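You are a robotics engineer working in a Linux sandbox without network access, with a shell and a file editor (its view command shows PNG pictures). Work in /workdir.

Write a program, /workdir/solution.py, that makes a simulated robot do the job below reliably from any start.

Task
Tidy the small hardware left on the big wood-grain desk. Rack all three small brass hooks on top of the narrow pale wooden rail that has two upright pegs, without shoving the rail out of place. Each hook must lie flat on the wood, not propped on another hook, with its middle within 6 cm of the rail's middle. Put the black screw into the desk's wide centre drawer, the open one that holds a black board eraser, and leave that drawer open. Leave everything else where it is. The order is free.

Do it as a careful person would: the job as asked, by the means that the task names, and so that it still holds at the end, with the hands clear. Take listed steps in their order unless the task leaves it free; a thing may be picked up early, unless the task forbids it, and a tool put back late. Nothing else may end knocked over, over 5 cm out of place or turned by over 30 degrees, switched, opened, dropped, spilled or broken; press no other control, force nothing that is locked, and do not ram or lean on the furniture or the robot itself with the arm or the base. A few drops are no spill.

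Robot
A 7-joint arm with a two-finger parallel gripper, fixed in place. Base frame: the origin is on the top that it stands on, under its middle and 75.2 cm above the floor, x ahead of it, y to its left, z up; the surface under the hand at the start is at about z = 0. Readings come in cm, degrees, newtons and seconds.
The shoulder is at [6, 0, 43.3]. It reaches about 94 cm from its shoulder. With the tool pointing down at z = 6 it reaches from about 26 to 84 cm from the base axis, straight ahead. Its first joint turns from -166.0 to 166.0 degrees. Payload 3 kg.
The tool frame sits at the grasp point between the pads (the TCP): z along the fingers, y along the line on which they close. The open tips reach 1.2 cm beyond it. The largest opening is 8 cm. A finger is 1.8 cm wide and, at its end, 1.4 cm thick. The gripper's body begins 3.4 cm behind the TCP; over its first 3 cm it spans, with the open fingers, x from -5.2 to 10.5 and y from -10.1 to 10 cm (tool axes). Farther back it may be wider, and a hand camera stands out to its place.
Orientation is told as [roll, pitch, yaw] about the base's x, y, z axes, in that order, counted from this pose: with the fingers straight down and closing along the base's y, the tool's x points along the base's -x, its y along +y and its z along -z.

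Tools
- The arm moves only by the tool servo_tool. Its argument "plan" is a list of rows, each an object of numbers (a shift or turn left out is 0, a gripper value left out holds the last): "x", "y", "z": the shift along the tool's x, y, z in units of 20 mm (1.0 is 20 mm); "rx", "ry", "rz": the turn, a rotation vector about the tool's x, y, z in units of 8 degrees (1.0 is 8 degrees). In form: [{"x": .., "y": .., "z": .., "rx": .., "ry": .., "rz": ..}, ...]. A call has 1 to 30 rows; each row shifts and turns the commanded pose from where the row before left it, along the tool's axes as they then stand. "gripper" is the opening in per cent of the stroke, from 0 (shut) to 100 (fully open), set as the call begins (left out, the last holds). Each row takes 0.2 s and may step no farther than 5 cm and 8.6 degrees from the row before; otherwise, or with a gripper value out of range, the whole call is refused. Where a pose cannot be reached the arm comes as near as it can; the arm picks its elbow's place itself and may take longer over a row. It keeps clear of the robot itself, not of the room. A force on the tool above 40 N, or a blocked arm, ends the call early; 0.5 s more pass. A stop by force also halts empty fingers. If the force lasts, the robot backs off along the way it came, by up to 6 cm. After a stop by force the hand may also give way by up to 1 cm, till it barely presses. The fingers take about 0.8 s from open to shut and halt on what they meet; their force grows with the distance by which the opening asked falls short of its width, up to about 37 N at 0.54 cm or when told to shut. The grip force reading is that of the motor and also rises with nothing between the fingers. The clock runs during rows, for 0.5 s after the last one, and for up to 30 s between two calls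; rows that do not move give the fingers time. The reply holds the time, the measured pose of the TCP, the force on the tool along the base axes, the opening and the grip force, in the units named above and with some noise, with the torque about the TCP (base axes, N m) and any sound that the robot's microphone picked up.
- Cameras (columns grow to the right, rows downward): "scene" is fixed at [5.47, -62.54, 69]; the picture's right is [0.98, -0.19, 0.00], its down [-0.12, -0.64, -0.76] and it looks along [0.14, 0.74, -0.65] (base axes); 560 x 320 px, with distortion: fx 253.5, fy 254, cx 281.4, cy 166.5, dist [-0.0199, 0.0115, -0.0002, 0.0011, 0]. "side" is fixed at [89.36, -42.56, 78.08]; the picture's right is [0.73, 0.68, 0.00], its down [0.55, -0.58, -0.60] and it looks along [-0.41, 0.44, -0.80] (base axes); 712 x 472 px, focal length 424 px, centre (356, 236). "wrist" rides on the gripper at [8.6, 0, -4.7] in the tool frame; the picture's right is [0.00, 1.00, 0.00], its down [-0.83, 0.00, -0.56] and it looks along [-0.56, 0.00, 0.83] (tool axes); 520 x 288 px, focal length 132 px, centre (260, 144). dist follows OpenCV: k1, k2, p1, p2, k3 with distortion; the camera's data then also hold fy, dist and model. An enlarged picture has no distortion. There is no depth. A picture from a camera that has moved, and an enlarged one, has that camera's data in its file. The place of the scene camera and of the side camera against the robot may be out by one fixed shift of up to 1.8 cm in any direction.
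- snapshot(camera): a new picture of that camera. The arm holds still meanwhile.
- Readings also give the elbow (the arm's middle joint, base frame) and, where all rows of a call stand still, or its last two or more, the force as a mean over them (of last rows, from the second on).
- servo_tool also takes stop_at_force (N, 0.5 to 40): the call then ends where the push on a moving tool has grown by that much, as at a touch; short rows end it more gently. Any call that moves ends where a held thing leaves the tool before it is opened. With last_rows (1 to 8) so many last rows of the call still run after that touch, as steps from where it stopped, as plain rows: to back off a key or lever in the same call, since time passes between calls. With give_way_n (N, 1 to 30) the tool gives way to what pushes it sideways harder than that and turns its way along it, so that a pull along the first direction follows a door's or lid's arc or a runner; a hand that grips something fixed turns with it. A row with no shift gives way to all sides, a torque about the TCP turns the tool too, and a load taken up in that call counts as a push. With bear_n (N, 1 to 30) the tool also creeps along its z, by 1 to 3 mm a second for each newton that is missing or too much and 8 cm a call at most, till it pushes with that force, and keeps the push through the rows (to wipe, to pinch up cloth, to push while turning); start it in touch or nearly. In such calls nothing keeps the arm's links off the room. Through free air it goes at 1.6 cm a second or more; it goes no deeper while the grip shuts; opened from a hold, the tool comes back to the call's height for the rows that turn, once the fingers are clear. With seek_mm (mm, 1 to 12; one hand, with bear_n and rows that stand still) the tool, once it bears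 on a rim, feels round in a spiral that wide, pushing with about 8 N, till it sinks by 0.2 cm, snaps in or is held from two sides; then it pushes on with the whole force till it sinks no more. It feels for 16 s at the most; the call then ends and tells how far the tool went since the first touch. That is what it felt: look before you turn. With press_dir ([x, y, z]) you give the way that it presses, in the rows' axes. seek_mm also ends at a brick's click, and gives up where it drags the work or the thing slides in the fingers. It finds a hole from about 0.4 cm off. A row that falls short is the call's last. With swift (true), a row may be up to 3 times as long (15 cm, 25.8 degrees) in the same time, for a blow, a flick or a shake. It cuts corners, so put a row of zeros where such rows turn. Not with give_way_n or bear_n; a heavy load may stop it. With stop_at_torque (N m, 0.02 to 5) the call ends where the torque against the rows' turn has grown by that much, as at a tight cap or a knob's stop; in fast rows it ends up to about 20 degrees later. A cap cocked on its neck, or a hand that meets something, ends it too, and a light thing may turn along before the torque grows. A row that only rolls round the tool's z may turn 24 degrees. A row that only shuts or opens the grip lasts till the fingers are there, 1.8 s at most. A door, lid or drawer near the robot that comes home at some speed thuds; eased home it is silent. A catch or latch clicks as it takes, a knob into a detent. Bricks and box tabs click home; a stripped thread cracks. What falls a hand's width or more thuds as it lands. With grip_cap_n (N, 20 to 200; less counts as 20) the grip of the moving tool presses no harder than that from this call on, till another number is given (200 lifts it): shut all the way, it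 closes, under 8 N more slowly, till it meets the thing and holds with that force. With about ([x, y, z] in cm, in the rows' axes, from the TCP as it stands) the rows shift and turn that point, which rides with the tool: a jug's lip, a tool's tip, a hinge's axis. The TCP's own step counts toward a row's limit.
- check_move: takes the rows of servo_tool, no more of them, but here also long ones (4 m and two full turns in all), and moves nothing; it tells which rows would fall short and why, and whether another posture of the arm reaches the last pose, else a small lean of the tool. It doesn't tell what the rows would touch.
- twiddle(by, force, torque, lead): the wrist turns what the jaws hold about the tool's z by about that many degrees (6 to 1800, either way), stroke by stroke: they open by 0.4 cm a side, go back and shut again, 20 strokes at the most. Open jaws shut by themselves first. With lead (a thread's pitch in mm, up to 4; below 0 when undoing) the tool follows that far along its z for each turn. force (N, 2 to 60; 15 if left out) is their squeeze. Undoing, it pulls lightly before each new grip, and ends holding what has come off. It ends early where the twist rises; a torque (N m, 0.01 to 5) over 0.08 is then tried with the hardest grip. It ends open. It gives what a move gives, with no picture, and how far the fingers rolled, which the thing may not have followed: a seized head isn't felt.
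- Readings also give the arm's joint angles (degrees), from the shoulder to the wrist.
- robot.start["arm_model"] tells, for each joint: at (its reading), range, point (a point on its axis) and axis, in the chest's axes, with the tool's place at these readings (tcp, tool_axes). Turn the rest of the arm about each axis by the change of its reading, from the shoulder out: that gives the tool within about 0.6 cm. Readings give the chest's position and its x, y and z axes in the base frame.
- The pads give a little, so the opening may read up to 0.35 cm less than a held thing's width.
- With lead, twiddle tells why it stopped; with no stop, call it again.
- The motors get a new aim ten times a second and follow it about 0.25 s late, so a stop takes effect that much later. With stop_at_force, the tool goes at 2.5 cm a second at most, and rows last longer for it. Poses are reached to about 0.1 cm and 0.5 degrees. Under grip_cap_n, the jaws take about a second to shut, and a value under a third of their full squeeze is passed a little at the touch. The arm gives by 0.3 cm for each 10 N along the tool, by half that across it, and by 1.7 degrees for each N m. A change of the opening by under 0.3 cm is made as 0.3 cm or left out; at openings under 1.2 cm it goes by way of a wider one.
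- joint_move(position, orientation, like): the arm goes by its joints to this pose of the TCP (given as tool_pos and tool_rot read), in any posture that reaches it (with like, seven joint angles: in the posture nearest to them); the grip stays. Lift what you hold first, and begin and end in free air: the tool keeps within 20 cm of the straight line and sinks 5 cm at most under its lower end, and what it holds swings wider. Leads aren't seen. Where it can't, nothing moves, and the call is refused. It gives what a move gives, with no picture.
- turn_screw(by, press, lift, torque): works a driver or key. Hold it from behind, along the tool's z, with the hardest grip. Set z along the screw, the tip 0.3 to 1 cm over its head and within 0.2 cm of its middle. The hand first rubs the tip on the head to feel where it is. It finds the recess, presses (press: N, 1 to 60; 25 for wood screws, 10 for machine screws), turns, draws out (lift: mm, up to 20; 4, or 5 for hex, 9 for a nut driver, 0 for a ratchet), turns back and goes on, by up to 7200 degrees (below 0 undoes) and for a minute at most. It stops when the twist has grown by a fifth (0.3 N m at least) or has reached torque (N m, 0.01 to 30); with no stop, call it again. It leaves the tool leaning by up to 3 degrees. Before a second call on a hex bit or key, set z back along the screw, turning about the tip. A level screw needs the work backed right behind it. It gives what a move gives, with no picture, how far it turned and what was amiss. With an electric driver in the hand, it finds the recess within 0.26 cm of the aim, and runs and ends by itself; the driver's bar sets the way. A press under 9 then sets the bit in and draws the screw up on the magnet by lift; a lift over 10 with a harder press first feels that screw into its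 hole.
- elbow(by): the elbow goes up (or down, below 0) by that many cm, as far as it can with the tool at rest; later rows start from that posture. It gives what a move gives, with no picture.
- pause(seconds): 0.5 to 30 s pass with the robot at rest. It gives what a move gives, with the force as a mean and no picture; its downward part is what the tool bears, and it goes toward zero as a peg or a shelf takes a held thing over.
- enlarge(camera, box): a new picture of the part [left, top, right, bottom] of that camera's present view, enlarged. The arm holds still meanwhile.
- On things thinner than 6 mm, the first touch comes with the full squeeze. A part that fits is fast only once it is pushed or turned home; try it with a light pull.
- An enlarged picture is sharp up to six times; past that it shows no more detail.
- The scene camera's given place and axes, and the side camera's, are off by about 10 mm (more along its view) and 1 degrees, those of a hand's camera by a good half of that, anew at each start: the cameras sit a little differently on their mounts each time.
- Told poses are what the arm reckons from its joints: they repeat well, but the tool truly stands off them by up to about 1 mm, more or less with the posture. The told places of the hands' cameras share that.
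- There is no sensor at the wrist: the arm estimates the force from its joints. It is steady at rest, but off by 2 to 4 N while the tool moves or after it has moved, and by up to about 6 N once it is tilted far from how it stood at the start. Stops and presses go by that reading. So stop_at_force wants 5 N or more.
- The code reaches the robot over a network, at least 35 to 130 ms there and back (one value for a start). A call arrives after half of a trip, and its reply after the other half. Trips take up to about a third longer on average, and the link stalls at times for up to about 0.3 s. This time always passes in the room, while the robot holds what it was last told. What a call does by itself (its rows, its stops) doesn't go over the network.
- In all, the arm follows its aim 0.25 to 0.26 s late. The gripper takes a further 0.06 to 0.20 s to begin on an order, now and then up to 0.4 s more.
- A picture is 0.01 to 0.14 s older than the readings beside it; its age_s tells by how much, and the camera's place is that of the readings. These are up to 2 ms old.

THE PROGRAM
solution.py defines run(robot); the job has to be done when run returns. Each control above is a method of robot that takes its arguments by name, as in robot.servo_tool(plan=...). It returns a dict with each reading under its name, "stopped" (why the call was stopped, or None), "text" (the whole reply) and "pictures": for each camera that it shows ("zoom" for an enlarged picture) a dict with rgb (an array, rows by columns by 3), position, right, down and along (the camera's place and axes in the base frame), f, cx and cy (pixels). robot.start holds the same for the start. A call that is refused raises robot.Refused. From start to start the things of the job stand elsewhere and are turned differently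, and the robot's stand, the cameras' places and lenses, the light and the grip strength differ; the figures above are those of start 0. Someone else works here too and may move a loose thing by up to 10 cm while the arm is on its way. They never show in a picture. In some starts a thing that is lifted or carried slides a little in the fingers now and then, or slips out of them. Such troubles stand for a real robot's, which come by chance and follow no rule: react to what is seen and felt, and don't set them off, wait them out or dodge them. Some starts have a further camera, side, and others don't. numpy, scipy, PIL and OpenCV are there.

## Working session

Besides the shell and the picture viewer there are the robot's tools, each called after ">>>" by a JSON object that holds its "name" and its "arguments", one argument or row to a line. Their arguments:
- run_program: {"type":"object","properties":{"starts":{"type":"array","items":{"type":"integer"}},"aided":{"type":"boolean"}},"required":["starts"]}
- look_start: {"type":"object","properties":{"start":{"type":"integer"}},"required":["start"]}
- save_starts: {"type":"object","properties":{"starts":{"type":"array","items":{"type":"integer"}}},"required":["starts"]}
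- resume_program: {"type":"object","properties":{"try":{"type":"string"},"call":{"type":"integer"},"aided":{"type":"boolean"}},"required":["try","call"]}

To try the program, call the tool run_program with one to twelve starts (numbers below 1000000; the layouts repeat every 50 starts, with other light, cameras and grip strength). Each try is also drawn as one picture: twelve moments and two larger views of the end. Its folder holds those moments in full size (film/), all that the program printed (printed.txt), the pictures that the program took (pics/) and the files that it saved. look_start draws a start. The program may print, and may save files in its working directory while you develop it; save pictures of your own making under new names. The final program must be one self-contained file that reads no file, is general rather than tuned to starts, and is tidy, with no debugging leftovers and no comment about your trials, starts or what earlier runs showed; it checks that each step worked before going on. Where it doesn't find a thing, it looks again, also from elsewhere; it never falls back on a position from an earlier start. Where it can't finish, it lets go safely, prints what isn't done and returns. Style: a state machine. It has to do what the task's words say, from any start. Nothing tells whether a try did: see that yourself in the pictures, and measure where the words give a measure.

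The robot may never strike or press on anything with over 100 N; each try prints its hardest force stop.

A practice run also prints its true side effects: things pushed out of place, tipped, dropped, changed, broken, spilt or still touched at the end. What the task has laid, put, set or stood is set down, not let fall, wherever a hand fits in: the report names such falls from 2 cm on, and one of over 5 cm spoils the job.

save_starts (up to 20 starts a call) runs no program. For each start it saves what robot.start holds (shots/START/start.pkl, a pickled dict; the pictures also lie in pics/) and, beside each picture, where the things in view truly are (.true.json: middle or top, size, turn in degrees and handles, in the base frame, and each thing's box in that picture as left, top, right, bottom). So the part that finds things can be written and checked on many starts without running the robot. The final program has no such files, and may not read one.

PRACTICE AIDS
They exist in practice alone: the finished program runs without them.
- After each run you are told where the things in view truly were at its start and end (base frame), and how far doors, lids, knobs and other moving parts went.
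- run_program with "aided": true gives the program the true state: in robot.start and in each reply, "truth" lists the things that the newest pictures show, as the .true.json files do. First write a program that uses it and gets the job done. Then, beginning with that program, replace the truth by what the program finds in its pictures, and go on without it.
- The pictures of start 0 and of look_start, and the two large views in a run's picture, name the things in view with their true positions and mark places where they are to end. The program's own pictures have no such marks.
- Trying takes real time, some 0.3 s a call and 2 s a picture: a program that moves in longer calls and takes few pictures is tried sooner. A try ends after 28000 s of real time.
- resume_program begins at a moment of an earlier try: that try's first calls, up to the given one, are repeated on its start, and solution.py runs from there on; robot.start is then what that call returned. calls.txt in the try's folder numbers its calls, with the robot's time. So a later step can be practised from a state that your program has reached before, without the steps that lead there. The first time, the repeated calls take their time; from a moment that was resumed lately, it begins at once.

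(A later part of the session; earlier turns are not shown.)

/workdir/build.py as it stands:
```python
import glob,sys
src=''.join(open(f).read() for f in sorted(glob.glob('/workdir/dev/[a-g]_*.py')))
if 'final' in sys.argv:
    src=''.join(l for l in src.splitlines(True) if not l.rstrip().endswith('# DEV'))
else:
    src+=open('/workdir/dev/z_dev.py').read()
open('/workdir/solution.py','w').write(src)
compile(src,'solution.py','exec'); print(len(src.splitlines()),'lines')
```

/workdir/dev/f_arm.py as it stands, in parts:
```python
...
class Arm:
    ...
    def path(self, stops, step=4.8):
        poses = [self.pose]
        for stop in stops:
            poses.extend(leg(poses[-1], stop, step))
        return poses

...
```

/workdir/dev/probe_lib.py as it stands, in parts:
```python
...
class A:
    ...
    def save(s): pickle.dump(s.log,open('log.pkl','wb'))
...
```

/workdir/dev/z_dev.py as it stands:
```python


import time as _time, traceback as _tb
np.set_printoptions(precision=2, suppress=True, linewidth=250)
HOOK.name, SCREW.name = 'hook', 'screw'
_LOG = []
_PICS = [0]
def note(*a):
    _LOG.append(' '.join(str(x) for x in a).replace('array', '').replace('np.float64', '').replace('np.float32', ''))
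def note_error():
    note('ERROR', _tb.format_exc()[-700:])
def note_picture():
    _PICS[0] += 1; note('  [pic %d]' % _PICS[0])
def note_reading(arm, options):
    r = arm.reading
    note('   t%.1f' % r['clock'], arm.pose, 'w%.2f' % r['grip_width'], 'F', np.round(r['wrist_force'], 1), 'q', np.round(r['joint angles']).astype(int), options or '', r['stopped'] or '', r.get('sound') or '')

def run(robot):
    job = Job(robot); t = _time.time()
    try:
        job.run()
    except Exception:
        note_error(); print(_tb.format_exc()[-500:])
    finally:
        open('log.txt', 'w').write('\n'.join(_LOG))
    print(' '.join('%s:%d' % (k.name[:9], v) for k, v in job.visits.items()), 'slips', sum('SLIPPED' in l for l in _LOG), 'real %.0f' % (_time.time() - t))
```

```bash
cd /workdir && python - <<'E'
import glob, json, numpy as np, os
from PIL import Image, ImageDraw
for d in sorted(glob.glob('runs/022_*'))+sorted(glob.glob('runs/024_*')):
    L=[l.split() for l in open(d+'/calls.txt') if l[0].isdigit()]
    t=[0]+[float(l[1]) for l in L]; n=[l[3] for l in L]; dt=np.diff(t)
    # a slow touch-down: a 0.8-1.2 s settling call, then a call of about 3-4.5 s
    td=[int(t[i+1]) for i in range(2,len(n)) if n[i]==n[i-1]==n[i-2]=='servo_tool' and 0.75<dt[i-1]<1.25 and 2.5<dt[i]<5.5 and i+2<len(n) and n[i+1]==n[i+2]=='servo_tool']
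    print(d[5:], len(L), len(td), td)
def sheet(d,name,k0=0):
    fs=sorted(glob.glob(d+'/pics/*_zoom.png'))[k0:]
    W,H=320,177; cols=5
    im=Image.new('RGB',(W*cols,H*((len(fs)+cols-1)//cols)))
    for i,f in enumerate(fs):
        p=Image.open(f).convert('RGB'); p.thumbnail((W,H)); ImageDraw.Draw(p).text((3,3),os.path.basename(f)[:3],fill=(255,0,0))
        im.paste(p,(W*(i%cols),H*(i//cols)))
    im.save(name)
sheet('runs/024_start8943','sheet_8943.png',6)
sheet('runs/024_start4522','sheet_4522.png',6)
E
```

```text
022_start40 140 8 [76, 94, 121, 141, 160, 179, 201, 221]
022_start41 142 8 [78, 97, 121, 137, 158, 174, 197, 214]
022_start42 143 8 [76, 99, 124, 142, 165, 184, 207, 226]
022_start43 144 8 [81, 101, 128, 150, 172, 195, 219, 237]
022_start44 149 7 [86, 136, 153, 171, 186, 208, 224]
022_start45 137 8 [69, 88, 112, 128, 146, 165, 187, 206]
022_start46 183 14 [75, 93, 126, 147, 167, 171, 187, 192, 208, 213, 233, 249, 268, 284]
022_start47 142 8 [74, 92, 119, 137, 158, 174, 197, 217]
022_start48 154 7 [115, 131, 152, 173, 197, 217, 238]
022_start49 143 8 [82, 101, 127, 141, 164, 181, 204, 222]
024_start10147 145 7 [74, 117, 134, 158, 175, 195, 216]
024_start11248 156 7 [106, 121, 142, 162, 183, 203, 224]
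024_start1203 141 8 [74, 92, 117, 132, 152, 172, 194, 213]
024_start12349 143 8 [79, 99, 122, 137, 159, 175, 197, 215]
024_start2311 144 8 [77, 94, 116, 136, 165, 185, 215, 232]
024_start3417 143 8 [75, 98, 125, 139, 160, 177, 200, 223]
024_start4522 160 8 [71, 126, 151, 167, 184, 198, 222, 245]
024_start5629 141 8 [77, 98, 121, 136, 159, 178, 198, 215]
024_start6734 143 8 [76, 97, 127, 143, 161, 177, 200, 216]
024_start7840 137 8 [70, 87, 114, 133, 152, 172, 190, 208]
024_start8943 169 9 [76, 109, 129, 157, 178, 205, 229, 257, 275]
024_start9046 172 11 [68, 85, 116, 135, 154, 169, 188, 192, 207, 212, 246]
```

View /workdir/sheet_8943.png

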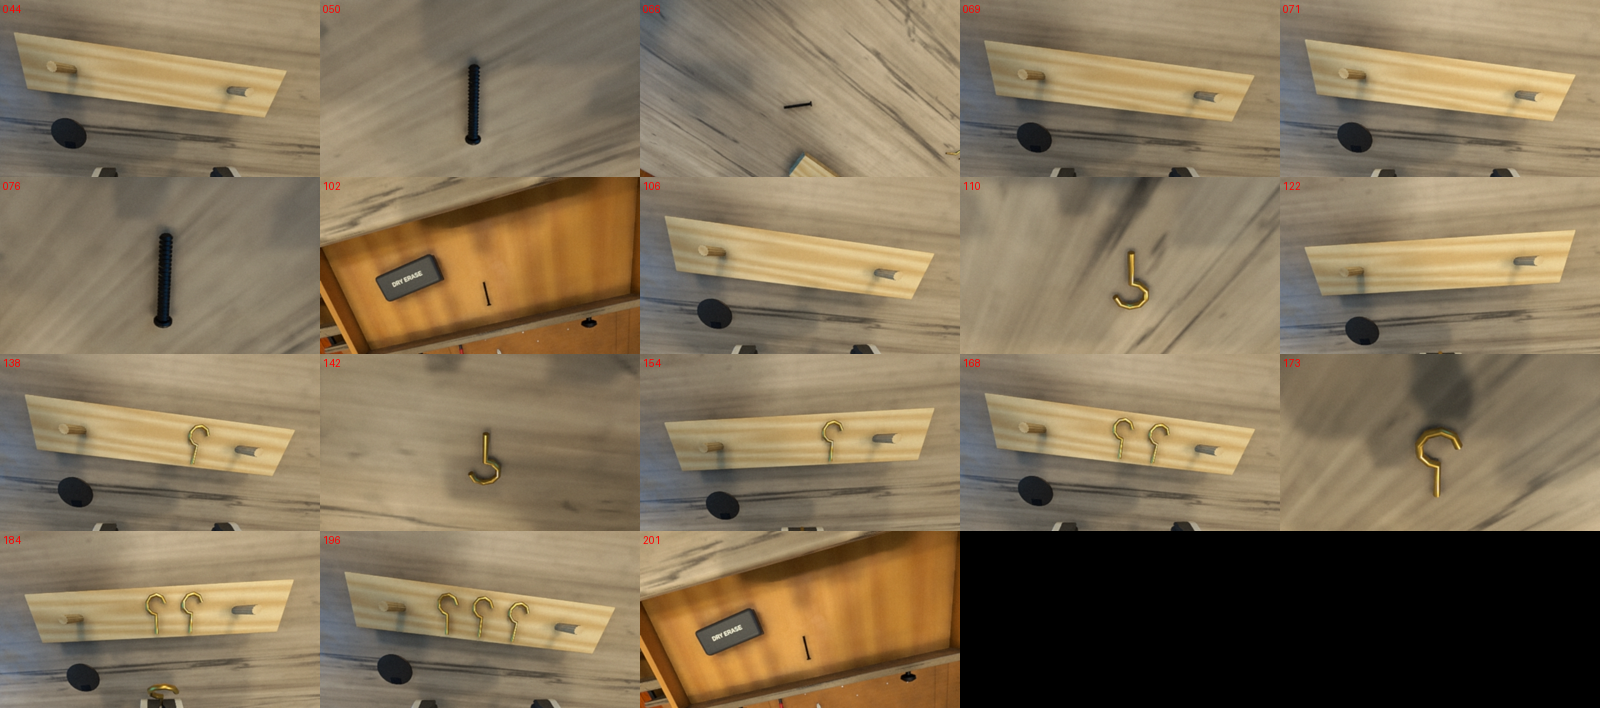

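```bash
cd /workdir && python - <<'E'
import glob, os
from PIL import Image, ImageDraw
ds=['024_start4522','022_start48','024_start11248','022_start44','022_start46','024_start9046','024_start10147']
W,H=160,89; cols=12
rows=[]
for d in ds:
    fs=sorted(glob.glob('runs/'+d+'/pics/*_zoom.png'))[6:]
    im=Image.new('RGB',(W*cols,H*2+14))
    ImageDraw.Draw(im).text((3,1),d,fill=(255,255,0))
    for i,f in enumerate(fs[:24]):
        p=Image.open(f).convert('RGB'); p.thumbnail((W,H)); ImageDraw.Draw(p).text((3,3),os.path.basename(f)[:3],fill=(255,0,0))
        im.paste(p,(W*(i%cols),14+H*(i//cols)))
    rows.append(im)
out=Image.new('RGB',(W*cols,sum(r.height for r in rows)))
y=0
for r in rows: out.paste(r,(0,y)); y+=r.height
out.save('sheet_long.png')
E
for d in 024_start8943 024_start4522; do echo $d; awk '$2>60 && $2<135' runs/$d/calls.txt | cut -d' ' -f2,4 | tr '\n' ';' | sed 's/servo_tool/sv/g'; echo; done
```

```text
024_start8943
61.3 sv;65.4 joint_move;66.8 sv;66.9 enlarge;67.5 check_move;69.0 sv;72.3 sv;73.3 sv;76.4 sv;77.7 sv;78.9 sv;80.4 sv;82.0 sv;83.4 sv;86.9 joint_move;87.9 sv;87.9 enlarge;90.0 sv;90.0 enlarge;93.0 sv;93.1 enlarge;94.9 sv;98.5 joint_move;99.9 sv;100.0 enlarge;100.5 check_move;102.0 sv;105.3 sv;106.3 sv;109.6 sv;110.9 sv;112.1 sv;113.7 sv;116.5 check_move;120.0 sv;120.1 snapshot;122.8 sv;125.5 sv;126.4 sv;129.6 sv;130.4 sv;131.5 sv;133.3 sv;134.7 sv;
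024_start4522
61.7 sv;61.7 enlarge;62.3 check_move;63.8 sv;67.6 sv;68.5 sv;71.5 sv;72.7 sv;73.8 sv;75.4 sv;77.2 check_move;82.2 sv;82.2 snapshot;84.0 sv;85.9 sv;86.9 sv;89.3 sv;90.1 sv;91.0 sv;92.8 sv;94.2 sv;95.6 sv;99.6 joint_move;100.6 sv;100.6 enlarge;103.6 joint_move;104.7 sv;104.8 enlarge;106.6 sv;111.8 joint_move;113.2 sv;113.2 enlarge;113.8 check_move;113.9 check_move;115.4 sv;120.0 sv;121.0 sv;126.4 sv;127.1 sv;127.9 sv;129.4 sv;130.8 sv;132.2 sv;
```

View /workdir/sheet_long.png

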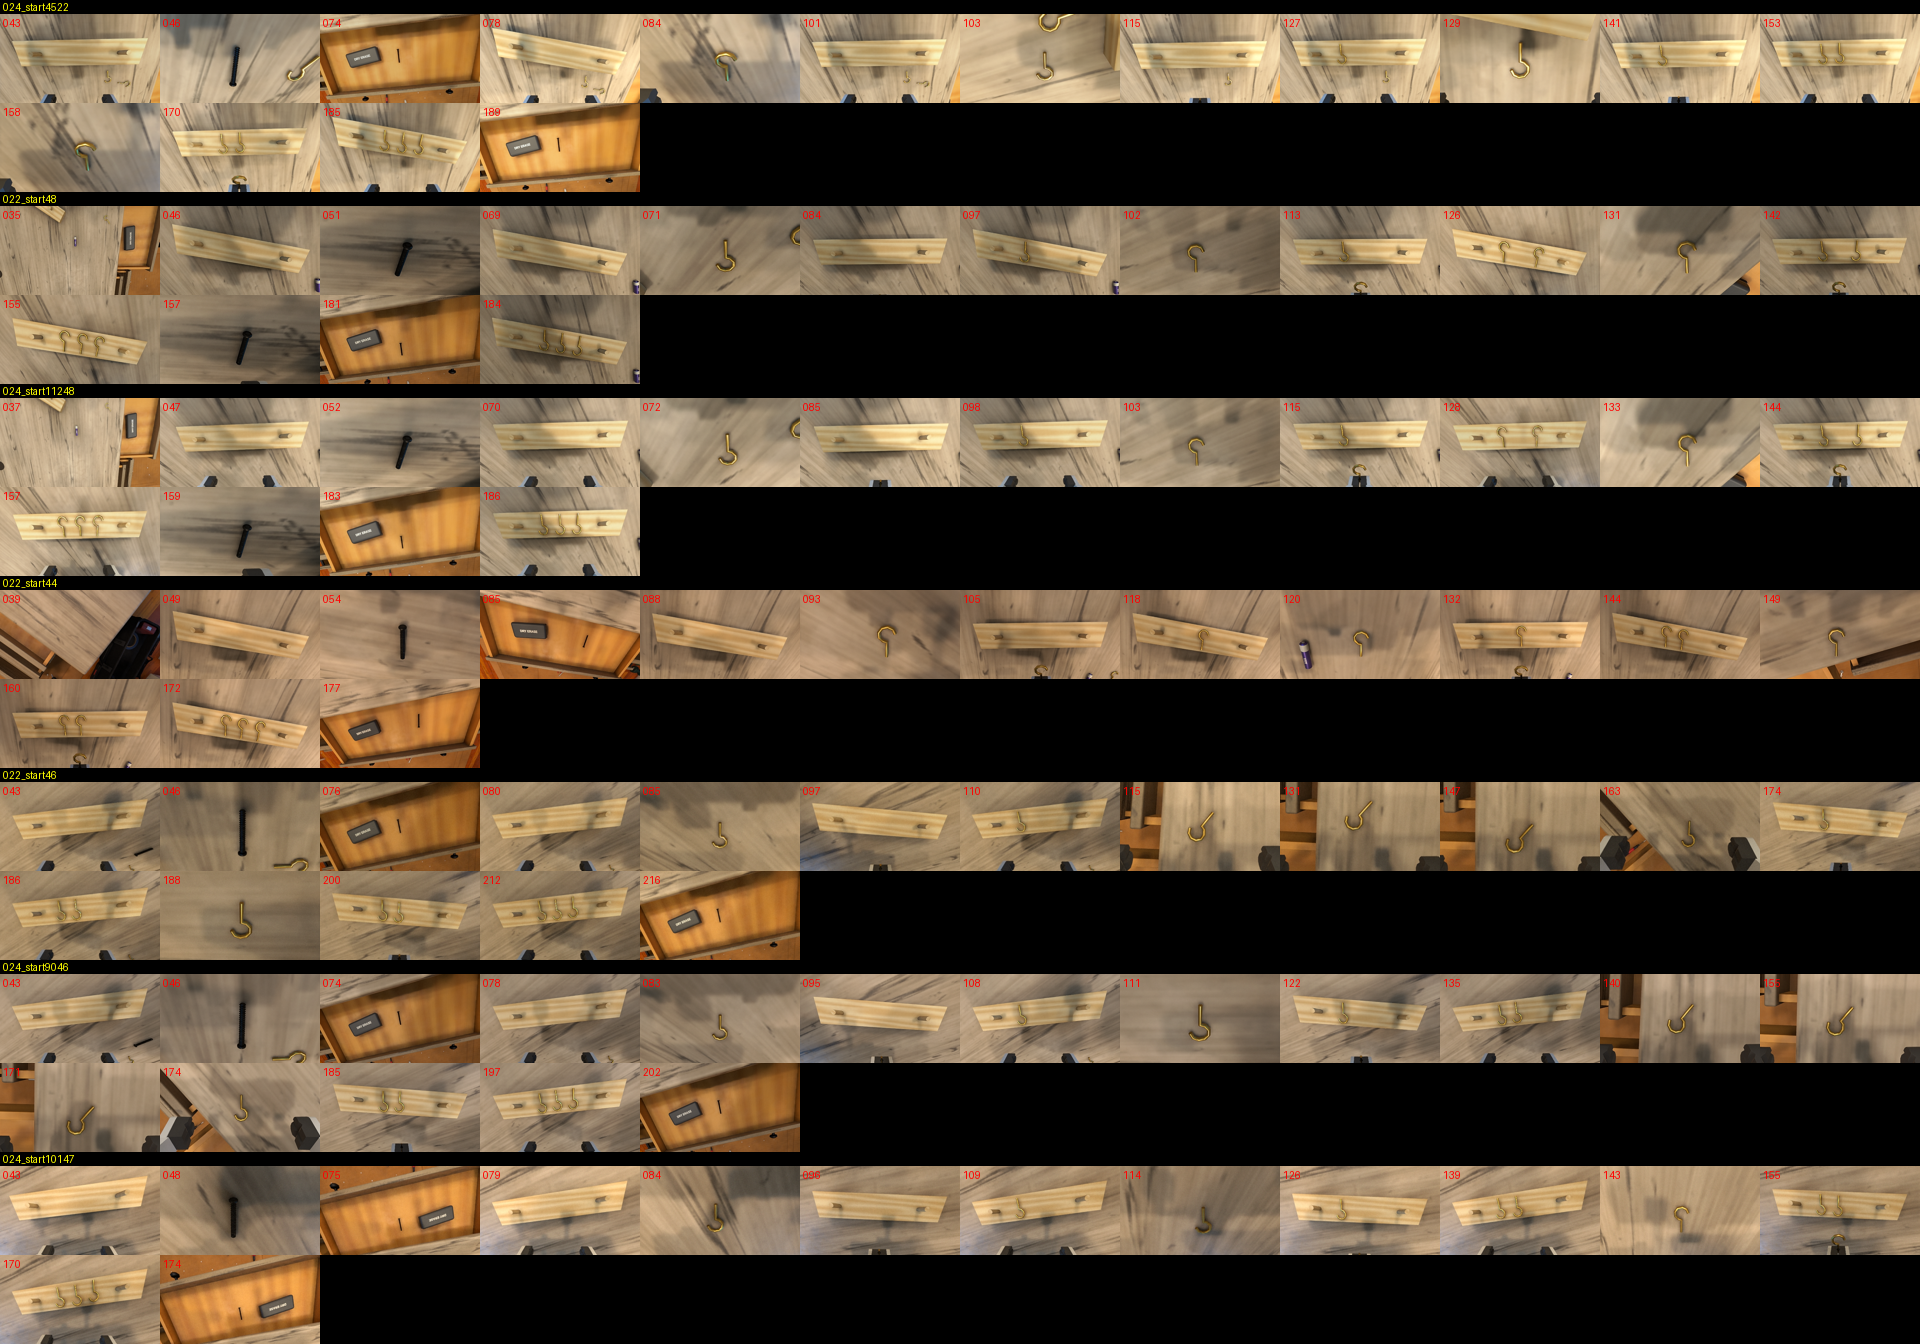

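```bash
cd /workdir && python build.py && awk '$2>55 && $2<105' runs/022_start48/calls.txt | cut -d' ' -f1,2,4 | tr '\n' ';' | sed 's/servo_tool/sv/g'; head -3 runs/022_start48/calls.txt
```

```text
1700 lines
36 56.1 sv;37 56.3 enlarge;38 69.3 sv;39 72.8 joint_move;40 74.2 sv;41 74.3 enlarge;42 75.0 check_move;43 76.6 sv;44 80.9 sv;45 87.7 sv;46 90.9 sv;47 91.8 sv;48 92.6 sv;49 94.2 sv;50 95.4 sv;51 96.9 sv;52 100.3 joint_move;53 101.5 sv;54 101.6 enlarge;1 2.4 s servo_tool
2 2.5 s snapshot
3 5.7 s servo_tool
```

>>> {"name": "resume_program", "arguments": {
  "try": "runs/022_start48",
  "call": 2
}}

```text
start 48: the program ran to its end; ended at 251 s after 144 calls; force stops 0; side effects: none; picture: runs/025_start48/film.png
truly, at the start (base frame, cm): cup hook middle [34.4, 45.1, 0.2], turned -98.0 degrees; dowel rail middle [50.7, 17.9, 1.5], turned -77.0 degrees; cup hook middle [35.4, 26.6, 0.2], turned 81.0 degrees; cup hook middle [27.7, 25.9, 0.2], turned -69.0 degrees; cabinet screw middle [24.5, 11.6, 0.5], turned 140.0 degrees; center drawer top [21.2, 49.5, -8.7], turned -135.0 degrees; left rail dowel middle [48.9, 25.7, 3.6], slid to 0.0 (shut 0.0, open 1.2); right rail dowel middle [52.4, 10.1, 3.6], slid to 0.0 (shut 0.0, open 1.2); AAA battery middle [51.1, 41.2, 0.5], turned -135.0 degrees
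truly, at the end (base frame, cm): cup hook middle [50.7, 17.9, 3.2], turned 13.0 degrees; dowel rail middle [50.7, 17.9, 1.5], turned -77.0 degrees; cup hook middle [51.6, 14.4, 3.2], turned 13.0 degrees; cup hook middle [49.9, 21.4, 3.2], turned 12.0 degrees; cabinet screw middle [15.6, 56.0, -8.2], turned 135.0 degrees; center drawer top [21.2, 49.5, -8.7], turned -135.0 degrees; board eraser middle [29.7, 60.8, -7.2], turned -127.0 degrees; center drawer middle [22.8, 47.8, -8.2], slid to 24.0 (shut 0.0, open 30.0)
truly, parts that move: left rail dowel slides from 0 (shut) to 12 (open) mm: 0 at the start, 0 to 0 on the way, 0 at the end; right rail dowel slides from 0 (shut) to 12 (open) mm: 0 at the start, 0 to 0 on the way, 0 at the end; center drawer slides from 0 (shut) to 300 (open) mm: 240 at the start, 240 to 240 on the way, 240 at the end; right top drawer slides from 0 (shut) to 380 (open) mm: 98 at the start, 98 to 98 on the way, 98 at the end
Done: three hooks on the rail, the screw in the drawer.
FIND_DRAW:1 SURVEY:1 CHOOSE:7 LOCATE:4 PICK:4 STOW:1 CHECK_DRA:2 CHECK_RAI:4 RACK:3 slips 0 real 761
```

```bash
cd /workdir && cp final_022.py solution.py && cmp solution.py runs/024_start1203/solution.py && echo "final restored"; grep -n "LOCATE" runs/025_start48/log.txt | head -2; awk '/LOCATE/{n++} n==1' runs/025_start48/log.txt | head -32 | cut -c1-260; for d in 022_start48 024_start11248; do cat runs/$d/pics/05[12]_zoom.json; echo; done; cat runs/022_start48/pics/157_zoom.json
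```

```text
final restored
71:==== LOCATE clock 58
135:==== LOCATE clock 122
==== LOCATE clock 58
ranked cost 2.4 = 1.9 + 0.5
   t70.4 [ 58.22  20.09  17.99  21.13 -13.64  -5.48] w8.00 F [ 0.3 -0.2 -0.3] q [ 42  33 -22 112  15  52 -10]   
   t73.5 [ 36.94  17.45  18.   139.7   -0.05  -0.22] w8.00 F [-0.6 -0.2 -0.5] q [  30    4    0  164   -1   13 -110] {'joint_move': ([  29.,    4.,    0.,  164.,    0.,   13., -110.])}  
go [ 31.91  14.65   8.75 139.63  -0.     0.  ]
   t75.0 [ 31.94  14.77   8.75 139.6    0.04   0.36] w8.00 F [-1.9  1.3  0.9] q [  29   24    0  167   -1  -12 -109]   
  [pic 16]
found 0.0 [('screw', ([24.67, 11.59]), 139, 1, 0.99)]
ranked cost 2.2 = 1.9 + 0.3
check [ 25.43  10.94   1.25 139.1   -0.     0.  ] d 25.3 spin 110 would fall short: row 5 (row 5: joint 6 at its end (1 is at the shoulder); short by 1.7 cm and 0.0 degrees; another posture of the arm reaches the last pose)
ranked cost 2.5 = 2.5 + 0.0
check [ 25.43  10.94   1.32 139.1   -3.78   3.27] d 25.3 spin 110 every row is in reach
clutter 0 hold (Grasp(point=(-1.0, 0), closing=90, width=0.85, cost=1.4, skew=0), 0, 5, (2.4000000000000004), ([ 25.43,  10.94,   1.32, 139.1 ,  -3.78,   3.27]))
==== PICK clock 75
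go [ 31.7   14.47   8.75 139.1   -3.78   3.27]
   t77.4 [ 31.71  14.44   8.7  139.11  -3.82   2.92] w2.45 F [-1.1  0.7 -0.6] q [  16   24    8  167   -7   -8 -109] {'gripper': (30.000000000000004)}  
   t82.2 [ 25.43  10.95   1.89 139.2   -3.87   3.47] w2.45 F [-0.9  0.5  1.6] q [  20   46    2  168   -6  -31 -112] {'stop_at_force': 10}  
go [ 25.43  10.94   1.92 139.1   -3.78   3.27]
   t83.2 [ 25.42  10.94   1.9  139.2   -3.8    3.41] w2.45 F [-0.7  0.5  1.5] q [  20   46    2  168   -6  -31 -112]   
   t86.5 [ 25.41  10.93   1.31 138.61  -3.73   3.02] w2.42 F [-0.7  0.9  0.3] q [  21   47    2  167   -6  -32 -112] {'stop_at_force': 5} stopped in row 14: the force on the tool changed by as much as was asked; the commanded pose now lies on the row's line, a
touch True [-0.02 -0.01 -0.01] early 0.00
   t87.8 [ 25.41  10.92   1.31 138.61  -3.8    2.95] w0.90 F [-0.6  1.1 -0.4] q [  21   47    2  167   -6  -32 -112] {'gripper': 0}  
   t89.0 [ 25.41  10.92   1.31 138.61  -3.73   3.02] w0.90 F [-0.6  1.1 -0.3] q [  21   47    2  167   -6  -32 -112]   
go [ 31.86  14.55   8.98 138.61  -3.73   3.02]
   t90.6 [ 31.87  14.53   9.02 138.61  -3.8    2.95] w0.90 F [-1.9  0.6  1.2] q [  15   23    8  167   -9   -8 -107]   
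==== STOW clock 91
ranked cost 4.5 = 3.0 + 1.5
check [ 16.4   55.19  -7.45 135.2   -0.     0.  ] d 56.1 spin 56 every row is in reach
stow (([13.2, -0. ]), 0, ([ 16.4 ,  55.19,  -7.45, 135.2 ,  -0.  ,   0.  ]))
go [ 27.95  43.72   8.98 135.2   -0.     0.  ]
   t100.5 [ 27.78  43.74   9.12 135.3    0.21   0.35] w0.90 F [-1.1 -0.7 -0.2] q [ 66  32  -2 136   5  12 -76]   
  [pic 17]
{"position": [38.52, 8.85, 12.66], "right": [-0.6469, -0.7626, 0.005], "down": [-0.5891, 0.5039, 0.6317], "along": [-0.4843, 0.4057, -0.7752], "f": 532.6, "cx": 71.1, "cy": 101.9, "age_s": 0.101}
{"position": [38.58, 8.6, 12.76], "right": [-0.6536, -0.7568, 0.0025], "down": [-0.5855, 0.5078, 0.6319], "along": [-0.4795, 0.4116, -0.7751], "f": 476.6, "cx": 90.4, "cy": 141.3, "age_s": 0.016}
{"position": [38.57, 9.16, 13.41], "right": [-0.6538, -0.7565, 0.0082], "down": [-0.6253, 0.5465, 0.5571], "along": [-0.426, 0.3591, -0.8304], "f": 515.3, "cx": 72.5, "cy": 76.4, "age_s": 0.089}
```

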